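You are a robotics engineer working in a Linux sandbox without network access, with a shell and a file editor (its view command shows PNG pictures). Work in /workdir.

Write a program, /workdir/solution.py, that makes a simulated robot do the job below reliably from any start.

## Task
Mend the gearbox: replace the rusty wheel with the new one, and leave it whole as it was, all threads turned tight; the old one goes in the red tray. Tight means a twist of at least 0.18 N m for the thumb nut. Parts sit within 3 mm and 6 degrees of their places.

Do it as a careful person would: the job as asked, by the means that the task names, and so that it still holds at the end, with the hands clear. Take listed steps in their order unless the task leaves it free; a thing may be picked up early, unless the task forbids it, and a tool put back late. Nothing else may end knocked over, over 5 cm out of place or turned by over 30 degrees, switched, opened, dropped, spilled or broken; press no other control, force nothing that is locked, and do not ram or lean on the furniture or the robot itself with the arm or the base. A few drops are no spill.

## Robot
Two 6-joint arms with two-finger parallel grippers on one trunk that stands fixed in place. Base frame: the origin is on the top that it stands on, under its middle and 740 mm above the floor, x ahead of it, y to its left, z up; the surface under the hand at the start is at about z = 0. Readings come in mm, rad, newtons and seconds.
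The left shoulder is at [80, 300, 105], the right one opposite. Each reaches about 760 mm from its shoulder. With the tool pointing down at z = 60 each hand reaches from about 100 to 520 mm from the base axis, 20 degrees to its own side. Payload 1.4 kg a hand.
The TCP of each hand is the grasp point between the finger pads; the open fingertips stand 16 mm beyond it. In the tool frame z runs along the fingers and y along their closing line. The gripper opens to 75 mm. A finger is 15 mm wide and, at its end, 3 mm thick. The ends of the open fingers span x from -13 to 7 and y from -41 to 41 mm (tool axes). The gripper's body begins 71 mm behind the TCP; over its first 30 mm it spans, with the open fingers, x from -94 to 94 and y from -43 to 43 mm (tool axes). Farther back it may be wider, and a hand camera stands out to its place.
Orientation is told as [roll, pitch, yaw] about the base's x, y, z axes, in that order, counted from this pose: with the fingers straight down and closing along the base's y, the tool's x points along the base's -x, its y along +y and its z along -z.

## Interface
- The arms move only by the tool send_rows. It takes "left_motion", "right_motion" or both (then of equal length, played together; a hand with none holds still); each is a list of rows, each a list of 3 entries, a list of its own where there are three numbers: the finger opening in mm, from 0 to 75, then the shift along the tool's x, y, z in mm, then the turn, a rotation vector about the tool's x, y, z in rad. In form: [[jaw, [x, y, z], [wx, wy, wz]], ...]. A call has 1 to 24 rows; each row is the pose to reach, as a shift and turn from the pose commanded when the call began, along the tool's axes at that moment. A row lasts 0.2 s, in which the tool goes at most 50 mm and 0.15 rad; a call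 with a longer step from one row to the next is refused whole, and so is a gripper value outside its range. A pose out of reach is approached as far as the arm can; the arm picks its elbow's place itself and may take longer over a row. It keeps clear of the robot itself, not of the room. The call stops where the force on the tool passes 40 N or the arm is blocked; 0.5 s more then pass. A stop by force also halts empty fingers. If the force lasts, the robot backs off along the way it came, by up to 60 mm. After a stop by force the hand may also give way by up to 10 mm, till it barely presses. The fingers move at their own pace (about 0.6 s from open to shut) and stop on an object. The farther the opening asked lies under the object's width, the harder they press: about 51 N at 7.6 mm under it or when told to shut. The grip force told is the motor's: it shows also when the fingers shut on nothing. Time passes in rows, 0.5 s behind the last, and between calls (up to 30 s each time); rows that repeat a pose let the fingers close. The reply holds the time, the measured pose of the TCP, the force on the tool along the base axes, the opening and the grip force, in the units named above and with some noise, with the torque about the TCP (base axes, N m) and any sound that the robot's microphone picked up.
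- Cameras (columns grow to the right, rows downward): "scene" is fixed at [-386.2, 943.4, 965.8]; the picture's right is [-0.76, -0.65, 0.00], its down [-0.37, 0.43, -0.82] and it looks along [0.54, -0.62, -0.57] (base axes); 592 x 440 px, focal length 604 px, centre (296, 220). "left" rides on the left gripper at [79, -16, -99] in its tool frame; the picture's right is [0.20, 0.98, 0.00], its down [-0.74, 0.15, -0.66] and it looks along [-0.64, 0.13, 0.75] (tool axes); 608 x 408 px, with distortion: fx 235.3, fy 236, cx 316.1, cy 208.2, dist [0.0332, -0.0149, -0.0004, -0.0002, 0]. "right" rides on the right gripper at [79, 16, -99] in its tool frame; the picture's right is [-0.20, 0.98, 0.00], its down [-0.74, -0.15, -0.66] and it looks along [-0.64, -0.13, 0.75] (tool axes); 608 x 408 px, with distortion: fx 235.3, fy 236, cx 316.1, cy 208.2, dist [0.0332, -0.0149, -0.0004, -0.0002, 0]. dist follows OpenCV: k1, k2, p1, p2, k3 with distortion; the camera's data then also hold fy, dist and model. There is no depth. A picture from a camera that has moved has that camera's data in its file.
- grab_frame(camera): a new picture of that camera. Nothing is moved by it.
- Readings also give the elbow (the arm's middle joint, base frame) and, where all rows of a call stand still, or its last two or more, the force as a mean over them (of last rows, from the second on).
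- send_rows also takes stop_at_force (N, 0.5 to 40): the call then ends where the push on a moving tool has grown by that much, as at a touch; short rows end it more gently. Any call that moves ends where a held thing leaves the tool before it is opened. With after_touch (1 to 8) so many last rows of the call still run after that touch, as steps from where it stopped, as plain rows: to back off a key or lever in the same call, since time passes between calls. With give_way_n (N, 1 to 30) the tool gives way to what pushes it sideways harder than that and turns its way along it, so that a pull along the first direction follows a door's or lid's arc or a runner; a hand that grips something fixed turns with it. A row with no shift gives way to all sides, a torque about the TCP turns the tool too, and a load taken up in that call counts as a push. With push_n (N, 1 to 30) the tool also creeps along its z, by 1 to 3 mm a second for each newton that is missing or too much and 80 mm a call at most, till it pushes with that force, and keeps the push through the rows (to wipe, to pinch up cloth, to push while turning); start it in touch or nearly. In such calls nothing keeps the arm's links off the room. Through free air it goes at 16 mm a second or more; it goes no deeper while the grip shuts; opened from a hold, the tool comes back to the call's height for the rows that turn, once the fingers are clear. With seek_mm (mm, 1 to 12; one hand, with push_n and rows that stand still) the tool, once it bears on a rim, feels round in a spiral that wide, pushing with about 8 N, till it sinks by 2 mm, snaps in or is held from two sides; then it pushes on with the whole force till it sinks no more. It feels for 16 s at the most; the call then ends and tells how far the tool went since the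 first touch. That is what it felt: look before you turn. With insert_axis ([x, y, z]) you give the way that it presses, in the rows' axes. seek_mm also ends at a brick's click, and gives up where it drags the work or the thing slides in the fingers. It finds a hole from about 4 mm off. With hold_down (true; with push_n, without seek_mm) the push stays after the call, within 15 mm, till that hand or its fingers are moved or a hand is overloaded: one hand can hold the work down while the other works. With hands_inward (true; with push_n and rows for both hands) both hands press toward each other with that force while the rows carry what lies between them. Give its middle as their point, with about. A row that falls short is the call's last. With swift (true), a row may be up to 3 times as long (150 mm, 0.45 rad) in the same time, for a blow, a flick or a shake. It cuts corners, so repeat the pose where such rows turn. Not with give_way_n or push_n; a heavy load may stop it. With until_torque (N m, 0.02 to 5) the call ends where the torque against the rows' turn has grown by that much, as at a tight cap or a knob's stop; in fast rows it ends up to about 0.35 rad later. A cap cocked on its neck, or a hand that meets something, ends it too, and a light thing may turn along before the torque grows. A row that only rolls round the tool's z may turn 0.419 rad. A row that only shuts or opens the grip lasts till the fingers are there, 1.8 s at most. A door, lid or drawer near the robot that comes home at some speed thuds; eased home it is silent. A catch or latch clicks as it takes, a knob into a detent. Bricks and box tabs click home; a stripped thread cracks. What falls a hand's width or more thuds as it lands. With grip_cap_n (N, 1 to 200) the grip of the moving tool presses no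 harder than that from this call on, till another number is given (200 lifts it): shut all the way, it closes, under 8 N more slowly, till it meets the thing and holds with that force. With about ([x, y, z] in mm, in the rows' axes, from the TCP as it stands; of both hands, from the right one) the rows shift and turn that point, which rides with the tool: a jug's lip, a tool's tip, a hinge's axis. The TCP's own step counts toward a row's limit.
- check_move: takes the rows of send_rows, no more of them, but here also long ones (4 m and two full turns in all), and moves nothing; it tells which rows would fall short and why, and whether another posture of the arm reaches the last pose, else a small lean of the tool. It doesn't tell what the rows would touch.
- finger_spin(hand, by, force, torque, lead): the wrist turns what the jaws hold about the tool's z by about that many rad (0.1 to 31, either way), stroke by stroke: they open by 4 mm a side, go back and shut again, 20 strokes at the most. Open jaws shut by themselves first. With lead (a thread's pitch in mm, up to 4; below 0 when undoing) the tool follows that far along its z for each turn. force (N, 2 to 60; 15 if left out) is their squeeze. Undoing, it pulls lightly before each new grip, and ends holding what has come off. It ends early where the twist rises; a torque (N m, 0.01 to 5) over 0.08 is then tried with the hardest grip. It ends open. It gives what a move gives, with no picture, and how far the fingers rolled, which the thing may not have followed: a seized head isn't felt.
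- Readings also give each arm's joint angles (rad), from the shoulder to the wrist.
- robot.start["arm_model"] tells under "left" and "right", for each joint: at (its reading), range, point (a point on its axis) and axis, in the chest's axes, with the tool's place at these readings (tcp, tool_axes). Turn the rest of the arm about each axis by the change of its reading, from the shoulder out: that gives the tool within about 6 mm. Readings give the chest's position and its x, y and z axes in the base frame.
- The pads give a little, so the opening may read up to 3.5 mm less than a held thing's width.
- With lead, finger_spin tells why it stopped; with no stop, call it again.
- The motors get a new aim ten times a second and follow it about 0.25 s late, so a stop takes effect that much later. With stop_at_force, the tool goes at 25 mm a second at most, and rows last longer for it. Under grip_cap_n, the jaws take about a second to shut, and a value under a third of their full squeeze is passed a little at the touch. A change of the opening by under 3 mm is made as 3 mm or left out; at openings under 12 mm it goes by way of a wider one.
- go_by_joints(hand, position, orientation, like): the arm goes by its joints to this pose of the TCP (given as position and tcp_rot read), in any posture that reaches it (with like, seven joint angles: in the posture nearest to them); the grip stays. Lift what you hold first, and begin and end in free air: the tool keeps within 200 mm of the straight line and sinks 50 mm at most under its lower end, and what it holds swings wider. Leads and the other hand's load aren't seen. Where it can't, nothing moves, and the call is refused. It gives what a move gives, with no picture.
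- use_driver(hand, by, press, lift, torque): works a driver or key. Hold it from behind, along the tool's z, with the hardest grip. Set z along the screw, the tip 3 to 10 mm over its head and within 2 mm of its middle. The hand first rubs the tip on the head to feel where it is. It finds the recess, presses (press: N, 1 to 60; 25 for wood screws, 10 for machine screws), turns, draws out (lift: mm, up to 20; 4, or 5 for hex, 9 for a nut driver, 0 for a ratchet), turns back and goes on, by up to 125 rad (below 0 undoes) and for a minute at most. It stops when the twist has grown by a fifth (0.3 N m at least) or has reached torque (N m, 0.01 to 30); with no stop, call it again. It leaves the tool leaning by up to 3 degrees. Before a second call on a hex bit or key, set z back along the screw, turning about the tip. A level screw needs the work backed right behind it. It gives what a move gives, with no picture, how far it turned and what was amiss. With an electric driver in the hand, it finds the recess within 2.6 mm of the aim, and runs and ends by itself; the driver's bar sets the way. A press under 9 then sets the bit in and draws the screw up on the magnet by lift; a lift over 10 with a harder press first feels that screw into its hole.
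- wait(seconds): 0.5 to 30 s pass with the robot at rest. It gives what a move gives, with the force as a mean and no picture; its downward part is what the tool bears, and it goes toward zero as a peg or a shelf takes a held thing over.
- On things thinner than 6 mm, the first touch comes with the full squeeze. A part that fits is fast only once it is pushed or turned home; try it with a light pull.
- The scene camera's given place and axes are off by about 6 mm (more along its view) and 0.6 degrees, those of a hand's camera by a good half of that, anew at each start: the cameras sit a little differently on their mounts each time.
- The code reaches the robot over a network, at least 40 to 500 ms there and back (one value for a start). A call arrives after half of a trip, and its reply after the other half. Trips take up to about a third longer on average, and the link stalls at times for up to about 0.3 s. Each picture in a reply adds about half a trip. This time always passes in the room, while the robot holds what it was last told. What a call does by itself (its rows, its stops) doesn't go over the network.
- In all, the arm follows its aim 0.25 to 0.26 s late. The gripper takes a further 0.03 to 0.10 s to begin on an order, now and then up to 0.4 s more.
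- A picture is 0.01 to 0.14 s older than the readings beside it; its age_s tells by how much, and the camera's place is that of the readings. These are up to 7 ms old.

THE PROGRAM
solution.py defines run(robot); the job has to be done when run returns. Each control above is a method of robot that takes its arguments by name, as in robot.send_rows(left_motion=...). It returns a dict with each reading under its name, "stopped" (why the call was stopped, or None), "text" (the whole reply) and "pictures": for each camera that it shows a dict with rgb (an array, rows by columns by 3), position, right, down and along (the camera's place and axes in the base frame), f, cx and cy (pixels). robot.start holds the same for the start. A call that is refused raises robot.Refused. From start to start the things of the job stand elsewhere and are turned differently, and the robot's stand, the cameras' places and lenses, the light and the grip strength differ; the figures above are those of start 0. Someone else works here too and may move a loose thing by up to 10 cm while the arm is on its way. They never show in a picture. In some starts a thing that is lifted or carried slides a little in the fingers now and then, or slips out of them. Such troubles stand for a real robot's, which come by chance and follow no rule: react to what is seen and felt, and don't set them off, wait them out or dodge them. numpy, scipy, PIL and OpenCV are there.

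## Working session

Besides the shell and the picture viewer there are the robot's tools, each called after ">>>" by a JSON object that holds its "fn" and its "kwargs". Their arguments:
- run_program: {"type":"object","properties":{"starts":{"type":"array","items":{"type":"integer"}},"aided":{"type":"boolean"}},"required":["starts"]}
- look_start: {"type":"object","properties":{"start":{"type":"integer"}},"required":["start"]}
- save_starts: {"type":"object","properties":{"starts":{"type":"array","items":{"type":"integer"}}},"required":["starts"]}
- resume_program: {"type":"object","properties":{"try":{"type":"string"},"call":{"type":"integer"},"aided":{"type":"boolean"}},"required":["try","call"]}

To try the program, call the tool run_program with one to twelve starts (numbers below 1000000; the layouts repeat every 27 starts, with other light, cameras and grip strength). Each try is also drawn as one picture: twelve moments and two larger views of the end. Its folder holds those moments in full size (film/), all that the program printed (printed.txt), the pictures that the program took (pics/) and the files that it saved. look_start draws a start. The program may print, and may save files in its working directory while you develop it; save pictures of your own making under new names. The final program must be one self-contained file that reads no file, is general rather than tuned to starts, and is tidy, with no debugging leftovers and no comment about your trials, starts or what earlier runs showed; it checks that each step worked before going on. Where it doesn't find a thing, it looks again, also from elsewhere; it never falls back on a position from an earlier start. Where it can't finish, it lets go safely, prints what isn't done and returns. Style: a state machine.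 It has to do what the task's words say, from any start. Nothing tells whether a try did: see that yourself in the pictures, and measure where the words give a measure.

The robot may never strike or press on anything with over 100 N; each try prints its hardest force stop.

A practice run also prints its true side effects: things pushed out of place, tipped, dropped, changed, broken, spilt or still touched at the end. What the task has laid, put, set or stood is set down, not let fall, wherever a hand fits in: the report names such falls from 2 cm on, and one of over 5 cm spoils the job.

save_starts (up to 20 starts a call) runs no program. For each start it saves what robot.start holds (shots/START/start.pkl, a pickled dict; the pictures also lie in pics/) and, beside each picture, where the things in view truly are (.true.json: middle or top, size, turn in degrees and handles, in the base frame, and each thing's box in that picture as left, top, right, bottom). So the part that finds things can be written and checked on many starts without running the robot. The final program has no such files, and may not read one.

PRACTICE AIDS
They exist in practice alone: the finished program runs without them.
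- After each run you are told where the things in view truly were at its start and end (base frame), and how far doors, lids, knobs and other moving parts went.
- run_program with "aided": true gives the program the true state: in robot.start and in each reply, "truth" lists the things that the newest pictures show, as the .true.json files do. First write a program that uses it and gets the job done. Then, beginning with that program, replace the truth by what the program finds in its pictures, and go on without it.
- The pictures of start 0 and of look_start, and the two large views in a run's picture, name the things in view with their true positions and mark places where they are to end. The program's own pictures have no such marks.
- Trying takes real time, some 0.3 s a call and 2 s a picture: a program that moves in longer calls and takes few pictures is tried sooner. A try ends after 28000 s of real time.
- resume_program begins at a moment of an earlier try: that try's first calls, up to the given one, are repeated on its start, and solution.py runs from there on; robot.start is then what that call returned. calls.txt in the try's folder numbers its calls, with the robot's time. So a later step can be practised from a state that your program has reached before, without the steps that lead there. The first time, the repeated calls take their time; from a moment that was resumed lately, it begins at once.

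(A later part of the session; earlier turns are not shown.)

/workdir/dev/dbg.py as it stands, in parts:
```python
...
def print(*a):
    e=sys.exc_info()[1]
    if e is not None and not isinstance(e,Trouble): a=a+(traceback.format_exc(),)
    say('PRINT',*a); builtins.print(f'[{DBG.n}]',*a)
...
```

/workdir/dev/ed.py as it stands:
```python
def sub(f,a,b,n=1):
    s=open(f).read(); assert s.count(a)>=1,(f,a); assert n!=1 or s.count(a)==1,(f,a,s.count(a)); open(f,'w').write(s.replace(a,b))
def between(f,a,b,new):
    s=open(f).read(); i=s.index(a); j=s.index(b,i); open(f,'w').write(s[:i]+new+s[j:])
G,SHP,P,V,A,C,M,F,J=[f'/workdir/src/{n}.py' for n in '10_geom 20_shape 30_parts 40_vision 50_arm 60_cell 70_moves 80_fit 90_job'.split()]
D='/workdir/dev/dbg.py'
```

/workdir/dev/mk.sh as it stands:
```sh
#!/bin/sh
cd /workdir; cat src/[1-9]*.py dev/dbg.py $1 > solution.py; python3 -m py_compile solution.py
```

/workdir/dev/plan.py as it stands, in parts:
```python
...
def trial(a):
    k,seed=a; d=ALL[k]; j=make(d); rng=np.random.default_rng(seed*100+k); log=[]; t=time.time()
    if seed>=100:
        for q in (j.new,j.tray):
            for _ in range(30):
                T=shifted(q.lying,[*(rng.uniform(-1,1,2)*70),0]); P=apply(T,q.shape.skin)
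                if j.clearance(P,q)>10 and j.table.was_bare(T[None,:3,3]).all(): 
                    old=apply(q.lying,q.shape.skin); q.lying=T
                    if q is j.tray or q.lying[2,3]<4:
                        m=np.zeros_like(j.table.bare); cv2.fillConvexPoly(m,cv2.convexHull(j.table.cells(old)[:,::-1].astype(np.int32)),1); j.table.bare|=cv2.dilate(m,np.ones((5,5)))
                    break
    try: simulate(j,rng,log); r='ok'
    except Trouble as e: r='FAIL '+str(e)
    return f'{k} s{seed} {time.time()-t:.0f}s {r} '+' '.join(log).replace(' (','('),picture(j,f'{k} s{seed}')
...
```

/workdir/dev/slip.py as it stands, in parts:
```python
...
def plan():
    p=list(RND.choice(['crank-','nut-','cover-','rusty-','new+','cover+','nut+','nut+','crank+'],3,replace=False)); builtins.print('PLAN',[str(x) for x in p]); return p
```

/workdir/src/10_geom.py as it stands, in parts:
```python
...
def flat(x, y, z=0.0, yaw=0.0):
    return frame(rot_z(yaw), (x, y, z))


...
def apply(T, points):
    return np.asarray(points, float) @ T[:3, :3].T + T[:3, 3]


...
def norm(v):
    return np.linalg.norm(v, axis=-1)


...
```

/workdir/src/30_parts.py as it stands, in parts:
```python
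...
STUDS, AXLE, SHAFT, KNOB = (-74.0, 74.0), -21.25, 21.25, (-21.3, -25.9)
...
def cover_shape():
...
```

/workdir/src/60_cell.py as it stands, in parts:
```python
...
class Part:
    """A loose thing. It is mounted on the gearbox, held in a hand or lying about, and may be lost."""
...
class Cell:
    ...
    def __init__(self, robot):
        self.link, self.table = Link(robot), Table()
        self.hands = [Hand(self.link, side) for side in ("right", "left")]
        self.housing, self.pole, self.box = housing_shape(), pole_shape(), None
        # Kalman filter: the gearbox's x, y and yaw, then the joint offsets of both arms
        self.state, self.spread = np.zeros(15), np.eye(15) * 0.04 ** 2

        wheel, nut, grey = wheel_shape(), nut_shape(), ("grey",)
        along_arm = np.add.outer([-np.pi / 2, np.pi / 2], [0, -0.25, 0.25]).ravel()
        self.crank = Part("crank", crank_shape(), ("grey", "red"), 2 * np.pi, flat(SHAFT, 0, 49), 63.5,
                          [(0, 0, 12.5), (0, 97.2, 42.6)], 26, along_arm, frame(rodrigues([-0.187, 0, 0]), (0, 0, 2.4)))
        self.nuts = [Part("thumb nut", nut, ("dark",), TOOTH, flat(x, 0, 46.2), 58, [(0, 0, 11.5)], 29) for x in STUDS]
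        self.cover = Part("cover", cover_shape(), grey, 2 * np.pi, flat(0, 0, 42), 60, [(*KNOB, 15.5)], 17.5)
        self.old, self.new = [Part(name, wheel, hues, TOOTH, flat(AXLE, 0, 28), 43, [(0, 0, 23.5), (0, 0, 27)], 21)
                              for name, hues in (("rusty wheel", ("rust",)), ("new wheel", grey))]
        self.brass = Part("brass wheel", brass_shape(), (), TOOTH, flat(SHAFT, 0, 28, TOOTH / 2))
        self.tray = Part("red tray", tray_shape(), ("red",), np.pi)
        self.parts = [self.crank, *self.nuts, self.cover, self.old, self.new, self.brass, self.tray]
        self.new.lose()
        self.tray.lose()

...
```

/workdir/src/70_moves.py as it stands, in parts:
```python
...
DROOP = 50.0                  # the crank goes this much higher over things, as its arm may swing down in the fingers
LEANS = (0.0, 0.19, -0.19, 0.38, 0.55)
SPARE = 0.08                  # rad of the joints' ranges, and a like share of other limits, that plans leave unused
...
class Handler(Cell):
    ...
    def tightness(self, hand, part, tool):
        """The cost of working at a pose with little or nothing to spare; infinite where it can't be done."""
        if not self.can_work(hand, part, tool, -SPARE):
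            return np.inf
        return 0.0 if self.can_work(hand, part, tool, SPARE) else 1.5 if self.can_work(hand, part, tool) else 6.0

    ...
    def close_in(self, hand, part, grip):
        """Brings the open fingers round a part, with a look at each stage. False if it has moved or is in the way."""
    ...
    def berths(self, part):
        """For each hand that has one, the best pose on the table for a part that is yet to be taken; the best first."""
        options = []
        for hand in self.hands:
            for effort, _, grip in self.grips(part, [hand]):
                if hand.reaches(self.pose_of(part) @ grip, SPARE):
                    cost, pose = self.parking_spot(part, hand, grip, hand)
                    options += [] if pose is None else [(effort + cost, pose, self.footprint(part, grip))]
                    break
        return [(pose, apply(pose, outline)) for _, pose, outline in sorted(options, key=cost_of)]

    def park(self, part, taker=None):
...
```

```bash
cd /workdir; cat > /tmp/a.py <<'E'
import glob,re,numpy as np
for f in sorted(glob.glob('runs/0[23]*/log.txt')):
    last={}
    for l in open(f):
        m=re.search(r'^\[(\d+).*< spot (new wheel|red tray|cover|crank) \. = ([\d.]+) <([-\d.]+),([-\d.]+)',l)
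        if m and float(m[3])>0.6:
            p=np.array([float(m[4]),float(m[5])]); k=m[2]
            if k in last and k in('new wheel','red tray') and np.linalg.norm(p-last[k])>32: print(f[5:-8],m[1],k,last[k],'->',p,'r=%.0f'%np.linalg.norm(p-[60,300*np.sign(p[1])]))
            last[k]=p
E
python3 /tmp/a.py | head -50; grep -n "def pointing" -A6 src/10_geom.py; grep -E 'choose_grip new|close_in left new|squeeze left new' runs/033_start119/log.txt | cut -c1-190 | head -12
```

```text
026_start11 20 new wheel [220.5 473. ] -> [243.3 233.9] r=195
026_start15 346 new wheel [392.2 251.1] -> [255.8 222.7] r=211
026_start2 327 new wheel [220.3 217.5] -> [213.3 173.4] r=199
030_start109 294 new wheel [307.8 301.8] -> [229.8 507.6] r=268
033_start119 20 new wheel [218.  468.7] -> [243.2 233.2] r=195
91:def pointing(p, heading, lean=0.0):
92-    """A tool's pose: fingers down, camera on the side opposite the heading, fingertips leant toward it."""
93-    return frame(rot_z(heading) @ rodrigues([0, -lean, 0]) @ DOWN, p)
94-
95-
96-def heading_of(tool):
97-    return yaw_of(tool[:3, :3] @ DOWN)
[264 586s]   < choose_grip new wheel . (0.00, 0.19, -0.19, 0.38, 0.55) = (left, <-2.1,-2.1,29.9 y45.0 t21.8v>) 
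[266 591s]   < close_in left new wheel <-2.1,-2.1,29.9 y45.0 t21.8v> = False l p=[226.1 220.5  74.7] hd=0.62 tilt=0.38 lead=[-0.5  1.7 -1.5] F=[0.8, 1.1, 1.0] Mz=-0.03 jaw=35.1
[270 600s]   < choose_grip new wheel . (0.00, 0.19, -0.19, 0.38, 0.55) = (left, <-2.1,-2.1,29.9 y45.0 t21.8v>) 
[272 605s]   < close_in left new wheel <-2.1,-2.1,29.9 y45.0 t21.8v> = False l p=[225.3 221.3  73.7] hd=0.62 tilt=0.38 lead=[ 0.   0.8 -0.8] F=[0.0, 0.8, 1.6] Mz=0.0 jaw=35.1
[276 614s]   < choose_grip new wheel . (0.00, 0.19, -0.19, 0.38, 0.55) = (left, <-2.1,-2.1,29.9 y45.0 t21.8v>) 
[278 620s]   < close_in left new wheel <-2.1,-2.1,29.9 y45.0 t21.8v> = False l p=[227.3 221.5  74.2] hd=0.62 tilt=0.38 lead=[-1.2  0.7 -1.4] F=[-0.1, 0.1, 0.8] Mz=-0.03 jaw=35.1
[282 629s]   < choose_grip new wheel . (0.00, 0.19, -0.19, 0.38, 0.55) = (left, <-0.8,2.9,29.9 y-75.0 t21.8v>) 
[292 643s]   < close_in left new wheel <-0.8,2.9,29.9 y-75.0 t21.8v> = True l p=[243.2 232.6  30.6] hd=-1.48 tilt=0.37 lead=[ 0.4 -0.   0.1] F=[-1.0, -1.1, 0.4] Mz=0.04 jaw=35.1
[298 655s]   < choose_grip new wheel . (0.00, 0.19, -0.19, 0.38, 0.55) = (left, <-2.1,-2.1,29.9 y45.0 t21.8v>) 
[300 660s]   < close_in left new wheel <-2.1,-2.1,29.9 y45.0 t21.8v> = False l p=[225.8 222.2  73.4] hd=0.61 tilt=0.38 lead=[ 0.2  0.3 -1.3] F=[0.4, 0.3, 0.2] Mz=-0.03 jaw=35.1
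[304 669s]   < choose_grip new wheel . (0.00, 0.19, -0.19, 0.38, 0.55) = (left, <-2.1,-2.1,29.9 y45.0 t21.8v>) 
[306 674s]   < close_in left new wheel <-2.1,-2.1,29.9 y45.0 t21.8v> = False l p=[225.9 222.1  73.4] hd=0.61 tilt=0.39 lead=[-0.4  0.1 -1. ] F=[0.6, 1.6, 1.1] Mz=-0.02 jaw=35.1
```

```bash
cd /workdir; sed -i "s/except Trouble as e: r='FAIL '+str(e)/except Trouble as e: r='FAIL '+str(e)+f' {j.new.lying[:2,3] if j.new.lying is not None else 0} r={j.hands[1].radius(j.pose_of(j.new)):.0f}'/" dev/plan.py; cat > /tmp/a.py <<'E'
import sys; sys.argv=['x','none']
exec(open('/workdir/dev/plan.py').read())
from multiprocessing import Pool
for o in Pool(2).map(trial,[(10,100),(19,101),(8,102),(16,102),(19,102),(26,102),(3,103),(11,103)],1): print(o[0])
E
OMP_NUM_THREADS=1 python3 /tmp/a.py; sed -i 's/^LEANS = (0.0, 0.19, -0.19, 0.38, 0.55)/LEANS = (0.0, 0.19, -0.19, 0.38, -0.38, 0.55, -0.55)/' src/70_moves.py; OMP_NUM_THREADS=1 python3 /tmp/a.py; cat dev/selfcol.py | head -30
```

```text
10 s100 2s FAIL no hand can take the new wheel [167.51 253.91] r=117 cra:r(1.5) thu:l(0.5) thu:r(1.8) cov:l(0.9) rus:r |
19 s101 2s FAIL no hand can take the new wheel [164.75 214.05] r=135 cra:r(1.4) thu:l(0.5) thu:r(1.5) cov:r(2.4) rus:r |
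8 s102 2s FAIL no hand can take the new wheel [143.74 235.68] r=106 cra:r(1.0) thu:l(1.2) thu:r(0.8) cov:l(0.9) rus:r |
16 s102 2s FAIL no hand can take the new wheel [161.83 246.2 ] r=115 cra:r(1.1) thu:l(1.3) thu:r(1.2) cov:r(1.9) rus:r |
19 s102 2s FAIL no hand can take the new wheel [153.34 211.11] r=129 cra:r(4.1) thu:l(0.6) thu:r(1.6) cov:r(1.1) rus:r |
26 s102 2s FAIL no hand can take the new wheel [176.01 254.57] r=124 cra:r(1.1) thu:l(0.8) thu:r(1.1) cov:l(1.0) rus:r |
3 s103 2s FAIL no hand can take the new wheel [171.75 261.05] r=118 cra:l(1.0) thu:l(0.8) thu:r(0.8) cov:l(1.1) rus:r |
11 s103 3s FAIL no hand can take the new wheel [173.78 285.87] r=115 cra:r(1.1) thu:r(0.9) thu:r(1.9) cov:r(0.6) rus:r |
10 s100 3s ok cra:r(1.5) thu:l(0.5) thu:r(1.8) cov:l(0.9) rus:r | new:l/0.6 cov:l thu:l thu:r cra:r
19 s101 3s ok cra:r(1.4) thu:l(0.5) thu:r(1.5) cov:r(2.4) rus:r | new:l/0.6 cov:r thu:l thu:r cra:r
8 s102 3s ok cra:r(1.0) thu:l(1.2) thu:r(0.8) cov:l(0.9) rus:r | new:l/0.6t(3.5) new:l cov:l thu:l thu:r cra:r
16 s102 3s ok cra:r(1.1) thu:l(1.3) thu:r(1.2) cov:r(1.9) rus:r | new:l/0.6t cov:r thu:l thu:r cra:r
19 s102 4s ok cra:r(4.1) thu:l(0.6) thu:r(1.6) cov:r(1.1) rus:r | new:l/0.6 cov:r thu:l thu:r cra:r
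26 s102 3s ok cra:r(1.1) thu:l(0.8) thu:r(1.1) cov:l(1.0) rus:r | new:l/0.6 cov:l thu:l thu:r cra:r
3 s103 3s ok cra:l(1.0) thu:l(0.8) thu:r(0.8) cov:l(1.1) rus:r | new:l/0.6 cov:l thu:l thu:r cra:l
11 s103 5s ok cra:r(1.1) thu:r(0.9) thu:r(1.9) cov:r(0.6) rus:r | new:l/0.6t(4.8) new:r cov:r thu:r thu:r cra:r
def run(robot):
    j=Job(robot); out=[]; DBG.link=j.link
    def check(h,poses):
        rows=[[75.0,(s:=inverse(h.aim)@T)[:3,3].tolist(),rotvec(s[:3,:3]).tolist()] for T in poses]
        try: r=robot.check_move(**{f'{h.side}_motion':rows}); return r['text']
        except robot.Refused as e: return 'REF '+str(e)
    def pose(h,b,r,z,lean,roll):
        s=h.mirror[1,1]; b=b*s
        p=apply(flat(*h.chain.foot,0,b),(r,0,z)); T=pointing(p,b+roll); o=unit(p[:2]-h.chain.foot)
        return turned(T,lean*np.array([o[1],-o[0],0]),p)
    h=j.hands[1]
    for z in (20,60,110,155):
        for lean in (-0.38,-0.19,0,0.19,0.38,0.55):
            for roll in (0,0.8,-0.8,1.6,-1.6,2.1,-2.1):
                P=[pose(h,0,r,z,lean,roll) for r in np.arange(290,100,-8)]
                out.append(('near',z,lean,roll,P,check(h,P)))
    for z in (60,110,155):
        for r in (220,270,320,370,420):
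            for roll in (0,1,-1,2,-2):
                P=[pose(h,-b,r,z,0 if z<150 else 0.25,roll) for b in np.arange(0.7,1.9,0.05)]
                out.append(('pole',z,r,roll,P,check(h,P)))
    pickle.dump(out,open('selfcol.pkl','wb'))
```

```bash
cd /workdir; OMP_NUM_THREADS=1 python3 dev/plan.py sim "[7,10,13,18,19,20,23,24,25]" 0
```

```text
7 s0 3s ok cra:r(2.2) thu:r(2.0) thu:r(2.8) cov:l(1.0) rus:r | new:l cov:l thu:r thu:r cra:r
10 s0 3s ok cra:r(3.3) thu:l(0.6) thu:r(1.8) cov:l(1.0) rus:r | new:l cov:l thu:l thu:r cra:r
13 s0 3s ok cra:r(1.5) thu:r(1.1) thu:r(1.9) cov:r(1.7) rus:r | new:r cov:r thu:r thu:r cra:r
18 s0 2s ok cra:r(1.9) thu:l(1.0) thu:r(1.8) cov:r(1.0) rus:r | new:l cov:r thu:l thu:r cra:r
19 s0 3s ok cra:r(3.6) thu:l(0.5) thu:r(2.3) cov:r(1.2) rus:r | new:lt cov:r thu:l thu:r cra:r
20 s0 3s ok cra:r(2.3) thu:r(0.9) thu:r(2.4) cov:r(1.0) rus:r | new:l cov:r thu:r thu:r cra:r
23 s0 3s ok cra:r(2.4) thu:r(1.6) thu:r(2.3) cov:r(0.7) rus:r | new:l cov:r thu:r thu:r cra:r
24 s0 2s ok cra:r(1.9) thu:l(0.5) thu:r(1.9) cov:r(1.0) rus:r | new:l cov:r thu:l thu:r cra:r
25 s0 2s ok cra:r(1.9) thu:r(1.3) thu:r(2.1) cov:r(6.4) rus:r | new:l cov:r thu:r thu:r cra:r
```

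View /tmp/g.png

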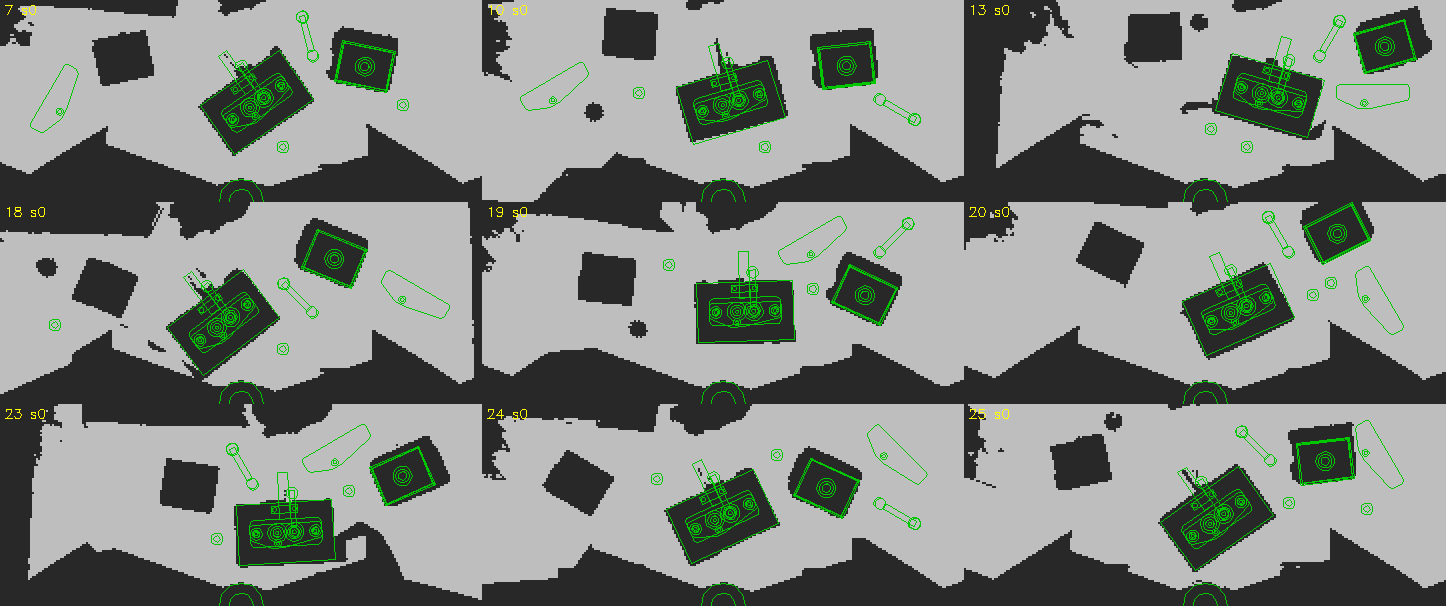

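```bash
cd /workdir; cat > /tmp/e.py <<'E'
exec(open('/workdir/dev/ed.py').read())
sub(C,'''        self.cover = Part("cover", cover_shape(), grey, 2 * np.pi, flat(0, 0, 42), 60, [(*KNOB, 15.5)], 17.5)
''','''        self.cover = Part("cover", cover_shape(), grey, 2 * np.pi, flat(0, 0, 42), 60, [(*KNOB, 15.5)], 17.5, past_hub)
''')
sub(C,'''        self.crank = Part(''','''        past_hub = np.radians([90, 240, 255, 270, 285, 300])
        self.crank = Part(''')
sub(M,'''        """For each hand that has one, the best pose on the table for a part that is yet to be taken; the best first."""
''','''        """The best pose on the table for a part yet to be taken, with its patch; the other hand's too, if as good."""
''')
sub(M,'''        return [(pose, apply(pose, outline)) for _, pose, outline in sorted(options, key=cost_of)]
''','''        options.sort(key=cost_of)
        return [(pose, apply(pose, outline)) for cost, pose, outline in options if cost < options[0][0] + 1]
''')
E
python3 /tmp/e.py; time OMP_NUM_THREADS=1 python3 dev/plan.py sim all 0 1 100 101 102 103 > /tmp/sim.txt; grep -c ok /tmp/sim.txt; grep -E 'FAIL|inf|\(([4-9]|[1-9][0-9])\.|\|.*\(' /tmp/sim.txt; awk 'length>120{print FILENAME": "FNR}' src/*.py
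```

```text
162
20 s100 4s ok cra:r(2.8) thu:r(3.0) thu:r(4.1) cov:r(1.7) rus:r | new:l cov:r thu:l thu:r cra:r
8 s102 4s ok cra:r(1.0) thu:l(1.2) thu:r(0.8) cov:l(0.9) rus:r | new:l/0.6t(3.5) new:l cov:l thu:l thu:r cra:r
11 s103 5s ok cra:r(1.1) thu:r(0.9) thu:r(1.9) cov:r(0.6) rus:r | new:l/0.6t(4.8) new:r cov:r thu:r thu:r cra:r
src/70_moves.py: 236
real	4m11.942s
user	8m16.219s
sys	0m2.611s
```

```bash
cd /workdir; cat > /tmp/e.py <<'E'
exec(open('/workdir/dev/ed.py').read())
between(M,'        return min([(12.0, None), *(','    def close_in(','''        options = [(cost + self.tightness(hand, part, goal @ grip), goal) for cost, goal in options[:4]]
        return min([(12.0, None), *options], key=cost_of)

''')
E
python3 /tmp/e.py; awk 'length>120{print FILENAME": "FNR}' src/*.py; sh dev/mk.sh
```

```text
(no output)
```

>>> {"fn": "run_program", "kwargs": {"starts": [118,119,121,122]}}

```text
start 118: the program ran to its end; ended at 1140 s after 638 calls; force stops 0; side effects: none; picture: runs/035_start118/film.png
truly, at the start (base frame, mm): gearbox housing middle [284.0, -11.0, 29.0], turned -74.0 degrees; new wheel middle [233.0, 315.0, 17.0], turned 155.0 degrees; gear cover middle [240.0, -23.0, 53.0], turned -74.0 degrees; thumb nut middle [228.0, 50.0, 55.0], turned -74.0 degrees; thumb nut middle [268.0, -92.0, 55.0], turned -74.0 degrees; crank middle [302.0, -29.0, 76.0], turned -59.0 degrees; rusty wheel middle [242.0, 0.0, 45.0], turned -74.0 degrees; scrap top [336.0, -300.0, 4.0], turned -83.0 degrees; red tray middle [336.0, -300.0, 16.0], turned -83.0 degrees; green parts tray middle [429.0, 226.0, 6.0], turned -96.0 degrees; opener leaflet middle [616.0, 404.0, 133.0], turned -90.0 degrees; yellow t-shirt middle [568.0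, 17.0, 38.0], its own corners (two of the hem, then the upper outer ends) [[653.0, 6.0, 2.0], [563.0, -10.0, 2.0], [550.0, 117.0, 1.0], [625.0, -58.0, 2.0]], the middle of its top edge [479.0, 77.0, 1.0], 17% lying open
truly, at the end (base frame, mm): gearbox housing middle [284.0, -11.0, 29.0], turned -74.0 degrees; new wheel middle [242.0, 0.0, 45.0], turned 104.0 degrees; gear cover middle [240.0, -23.0, 53.0], turned -74.0 degrees; thumb nut middle [228.0, 50.0, 55.0], turned 168.0 degrees; thumb nut middle [268.0, -92.0, 55.0], turned 18.0 degrees; crank middle [301.0, -29.0, 76.0], turned -59.0 degrees; rusty wheel middle [335.0, -302.0, 21.0], turned -92.0 degrees; scrap top [336.0, -300.0, 4.0], turned -83.0 degrees; red tray middle [336.0, -300.0, 16.0], turned -83.0 degrees; green parts tray middle [429.0, 226.0, 6.0], turned -96.0 degrees; opener leaflet middle [616.0, 404.0, 133.0], turned -90.0 degrees
[638] The gearbox is mended.
[638] END 1139.6

start 119: the program ran to its end; ended at 1297 s after 653 calls; force stops 0; side effects: none; picture: runs/035_start119/film.png
truly, at the start (base frame, mm): gearbox housing middle [323.0, -159.0, 29.0], turned -77.0 degrees; gear cover middle [278.0, -169.0, 53.0], turned -77.0 degrees; thumb nut middle [269.0, -96.0, 55.0], turned -77.0 degrees; thumb nut middle [303.0, -240.0, 55.0], turned -77.0 degrees; crank middle [340.0, -177.0, 76.0], turned -62.0 degrees; rusty wheel middle [281.0, -147.0, 45.0], turned -77.0 degrees; scrap top [415.0, -430.0, 4.0], turned -52.0 degrees; red tray middle [415.0, -430.0, 16.0], turned -52.0 degrees; opener leaflet middle [613.0, 239.0, 133.0], turned -90.0 degrees; green parts tray middle [397.0, 98.0, 6.0], turned -89.0 degrees; yellow t-shirt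 middle [568.0, -133.0, 38.0], its own corners (two of the hem, then the upper outer ends) [[653.0, -144.0, 2.0], [563.0, -160.0, 2.0], [550.0, -33.0, 1.0], [625.0, -208.0, 2.0]], the middle of its top edge [479.0, -73.0, 1.0], 17% lying open
truly, at the end (base frame, mm): gearbox housing middle [323.0, -159.0, 29.0], turned -77.0 degrees; brass gear middle [291.0, -189.0, 46.0], turned -61.0 degrees; new wheel middle [281.0, -147.0, 45.0], turned -46.0 degrees; gear cover middle [278.0, -170.0, 53.0], turned -76.0 degrees; thumb nut middle [269.0, -96.0, 55.0], turned -15.0 degrees; thumb nut middle [304.0, -240.0, 55.0], turned -24.0 degrees; crank middle [340.0, -176.0, 76.0], turned -60.0 degrees; rusty wheel middle [411.0, -436.0, 21.0], turned -121.0 degrees; scrap top [415.0, -430.0, 4.0], turned -52.0 degrees; red tray middle [415.0, -430.0, 16.0], turned -52.0 degrees; green parts tray middle [397.0, 98.0, 6.0], turned -89.0 degrees; opener leaflet middle [613.0, 239.0, 133.0], turned -90.0 degrees; yellow t-shirt middle [568.0, -133.0, 38.0], its own corners (two of the hem, then the upper outer ends) [[653.0, -144.0, 2.0], [563.0, -160.0, 2.0], [550.0, -33.0, 1.0], [625.0, -208.0, 2.0]], the middle of its top edge [479.0, -73.0, 1.0], 17% lying open
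[330] Trouble with 'put the cover back': the cover has slipped out.
[653] The gearbox is mended.
[653] END 1296.8

start 121: the program ran to its end; ended at 1130 s after 605 calls; force stops 0; side effects: none; picture: runs/035_start121/film.png
truly, at the start (base frame, mm): gearbox housing middle [304.0, -162.0, 29.0], turned -104.0 degrees; new wheel middle [437.0, 33.0, 17.0], turned 91.0 degrees; gear cover middle [260.0, -151.0, 53.0], turned -104.0 degrees; thumb nut middle [250.0, -225.0, 55.0], turned -104.0 degrees; crank middle [311.0, -186.0, 76.0], turned -89.0 degrees; scrap top [400.0, -442.0, 4.0], turned -74.0 degrees; red tray middle [400.0, -442.0, 16.0], turned -74.0 degrees; green parts tray middle [397.0, 142.0, 6.0], turned -85.0 degrees; opener leaflet middle [601.0, 212.0, 133.0], turned -88.0 degrees; yellow t-shirt middle [568.0, -133.0, 38.0], its own corners (two of the hem, then the upper outer ends) [[653.0, -144.0, 2.0], [563.0, -160.0, 2.0], [550.0, -33.0, 1.0], [625.0, -208.0, 2.0]], the middle of its top edge [479.0, -73.0, 1.0], 17% lying open
truly, at the end (base frame, mm): gearbox housing middle [304.0, -162.0, 29.0], turned -104.0 degrees; new wheel middle [273.0, -132.0, 45.0], turned -44.0 degrees; gear cover middle [261.0, -150.0, 53.0], turned -104.0 degrees; thumb nut middle [286.0, -81.0, 55.0], turned 28.0 degrees; thumb nut middle [250.0, -225.0, 55.0], turned -112.0 degrees; crank middle [311.0, -185.0, 76.0], turned -88.0 degrees; rusty wheel middle [397.0, -442.0, 21.0], turned -148.0 degrees; scrap top [400.0, -442.0, 4.0], turned -74.0 degrees; red tray middle [400.0, -442.0, 16.0], turned -74.0 degrees; green parts tray middle [397.0, 142.0, 6.0], turned -85.0 degrees; yellow t-shirt middle [568.0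, -133.0, 38.0], its own corners (two of the hem, then the upper outer ends) [[653.0, -144.0, 2.0], [563.0, -160.0, 2.0], [550.0, -33.0, 1.0], [625.0, -208.0, 2.0]], the middle of its top edge [479.0, -73.0, 1.0], 17% lying open; opener leaflet middle [601.0, 212.0, 133.0], turned -88.0 degrees
[605] The gearbox is mended.
[605] END 1130.0

start 122: the program ran to its end; ended at 1330 s after 579 calls; force stops 0; side effects: none; picture: runs/035_start122/film.png
truly, at the start (base frame, mm): gearbox housing middle [329.0, 12.0, 29.0], turned -90.0 degrees; new wheel middle [214.0, 344.0, 17.0], turned 120.0 degrees; gear cover middle [283.0, 13.0, 53.0], turned -90.0 degrees; thumb nut middle [292.0, 86.0, 55.0], turned -90.0 degrees; thumb nut middle [291.0, -62.0, 55.0], turned -90.0 degrees; crank middle [341.0, -10.0, 76.0], turned -75.0 degrees; rusty wheel middle [292.0, 34.0, 45.0], turned -90.0 degrees; scrap top [428.0, -235.0, 4.0], turned -68.0 degrees; green parts tray middle [356.0, 241.0, 6.0], turned -102.0 degrees; red tray middle [428.0, -235.0, 16.0], turned -68.0 degrees; opener leaflet middle [582.0, 307.0, 133.0], turned -88.0 degrees; yellow t-shirt middle [568.0, -33.0, 38.0], its own corners (two of the hem, then the upper outer ends) [[653.0, -44.0, 2.0], [563.0, -60.0, 2.0], [550.0, 67.0, 1.0], [625.0, -108.0, 2.0]], the middle of its top edge [479.0, 27.0, 1.0], 17% lying open
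truly, at the end (base frame, mm): gearbox housing middle [329.0, 12.0, 29.0], turned -91.0 degrees; new wheel middle [292.0, 34.0, 45.0], turned 30.0 degrees; gear cover middle [283.0, 13.0, 53.0], turned -91.0 degrees; thumb nut middle [292.0, 87.0, 55.0], turned 126.0 degrees; thumb nut middle [291.0, -61.0, 55.0], turned -86.0 degrees; crank middle [341.0, -10.0, 76.0], turned -75.0 degrees; rusty wheel middle [424.0, -238.0, 21.0], turned -118.0 degrees; scrap top [428.0, -235.0, 4.0], turned -68.0 degrees; green parts tray middle [356.0, 241.0, 6.0], turned -102.0 degrees; red tray middle [428.0, -235.0, 16.0], turned -68.0 degrees; opener leaflet middle [582.0, 307.0, 133.0], turned -88.0 degrees
[579] The gearbox is mended.
[579] END 1329.8
```

```bash
cd /workdir; cp -r src bak/src_035; for s in 118 119 121 122; do echo == $s; grep -E 'close_in.*False|set_down.*False|parking_spot.*(inf|\(([4-9]|[1-9][0-9])\.)|sink.*False|wiggle|PRINT|!!.*(stop|reach)|sits.*False|spot .* 0.00 <' runs/035_start$s/log.txt | cut -c1-150 | grep -v '^\[[0-9][0-9]\? ' | head -14; grep -c '< parking_spot' runs/035_start$s/log.txt; done
```

```text
== 118
[412 676s]   !! send_rows: stopped in row 3 (left hand): the torque grew by the amount asked; the commanded pose is now the measured one
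[471 842s]   !! send_rows: stopped in row 15 (left hand): the torque grew by the amount asked; the commanded pose is now the measured one
[510 887s]   < wiggle 2.40 0.06 = True r p=[264.9 -87.2  74.3] hd=0.54 tilt=0.06 lead=[-1.2 -0.4 -2.5] F=[1.5, 0.6, 2.6] Mz=0.01 jaw=28.1
[566 1051s]   !! send_rows: stopped in row 7 (right hand): the torque grew by the amount asked; the commanded pose is now the measured one
[632 1125s]  < sits crank . = False 
[638 1140s] PRINT The gearbox is mended.
[638 1140s] PRINT END 1139.6
10
== 119
[330 668s]   !! send_rows: stopped in row 13 (right hand): the held thing left the tool; the commanded pose is now the measured one
[330 668s] PRINT Trouble with 'put the cover back': the cover has slipped out.
[428 814s]   !! send_rows: stopped in row 13 (right hand): the torque grew by the amount asked; the commanded pose is now the measured one
[490 992s]   !! send_rows: stopped in row 17 (right hand): the torque grew by the amount asked; the commanded pose is now the measured one
[594 1212s]   !! send_rows: stopped in row 4 (right hand): the torque grew by the amount asked; the commanded pose is now the measured one
[653 1297s] PRINT The gearbox is mended.
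[653 1297s] PRINT END 1296.8
12
== 121
[398 682s]   !! send_rows: stopped in row 8 (right hand): the torque grew by the amount asked; the commanded pose is now the measured one
[457 848s]   !! send_rows: stopped in row 6 (right hand): the torque grew by the amount asked; the commanded pose is now the measured one
[489 886s]   !! send_rows: stopped in row 6 (right hand): the torque grew by the amount asked; the commanded pose is now the measured one
[548 1056s]   !! send_rows: stopped in row 11 (right hand): the torque grew by the amount asked; the commanded pose is now the measured one
[605 1130s] PRINT The gearbox is mended.
[605 1130s] PRINT END 1130.0
9
== 122
[358 786s]   !! send_rows: stopped in row 13 (left hand): the torque grew by the amount asked; the commanded pose is now the measured one
[416 969s]   !! send_rows: stopped in row 24 (left hand): the torque grew by the amount asked; the commanded pose is now the measured one
[509 1209s]   !! send_rows: stopped in row 8 (right hand): the torque grew by the amount asked; the commanded pose is now the measured one
[579 1330s] PRINT The gearbox is mended.
[579 1330s] PRINT END 1329.8
10
```

```bash
cd /workdir; cat src/[1-9]*.py > solution.py; python3 -m py_compile solution.py; python3 -m pyflakes solution.py 2>/dev/null | head; wc -l solution.py; md5sum solution.py
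```

```text
2096 solution.py
10166fdf961e901ba64412967382acde  solution.py
```

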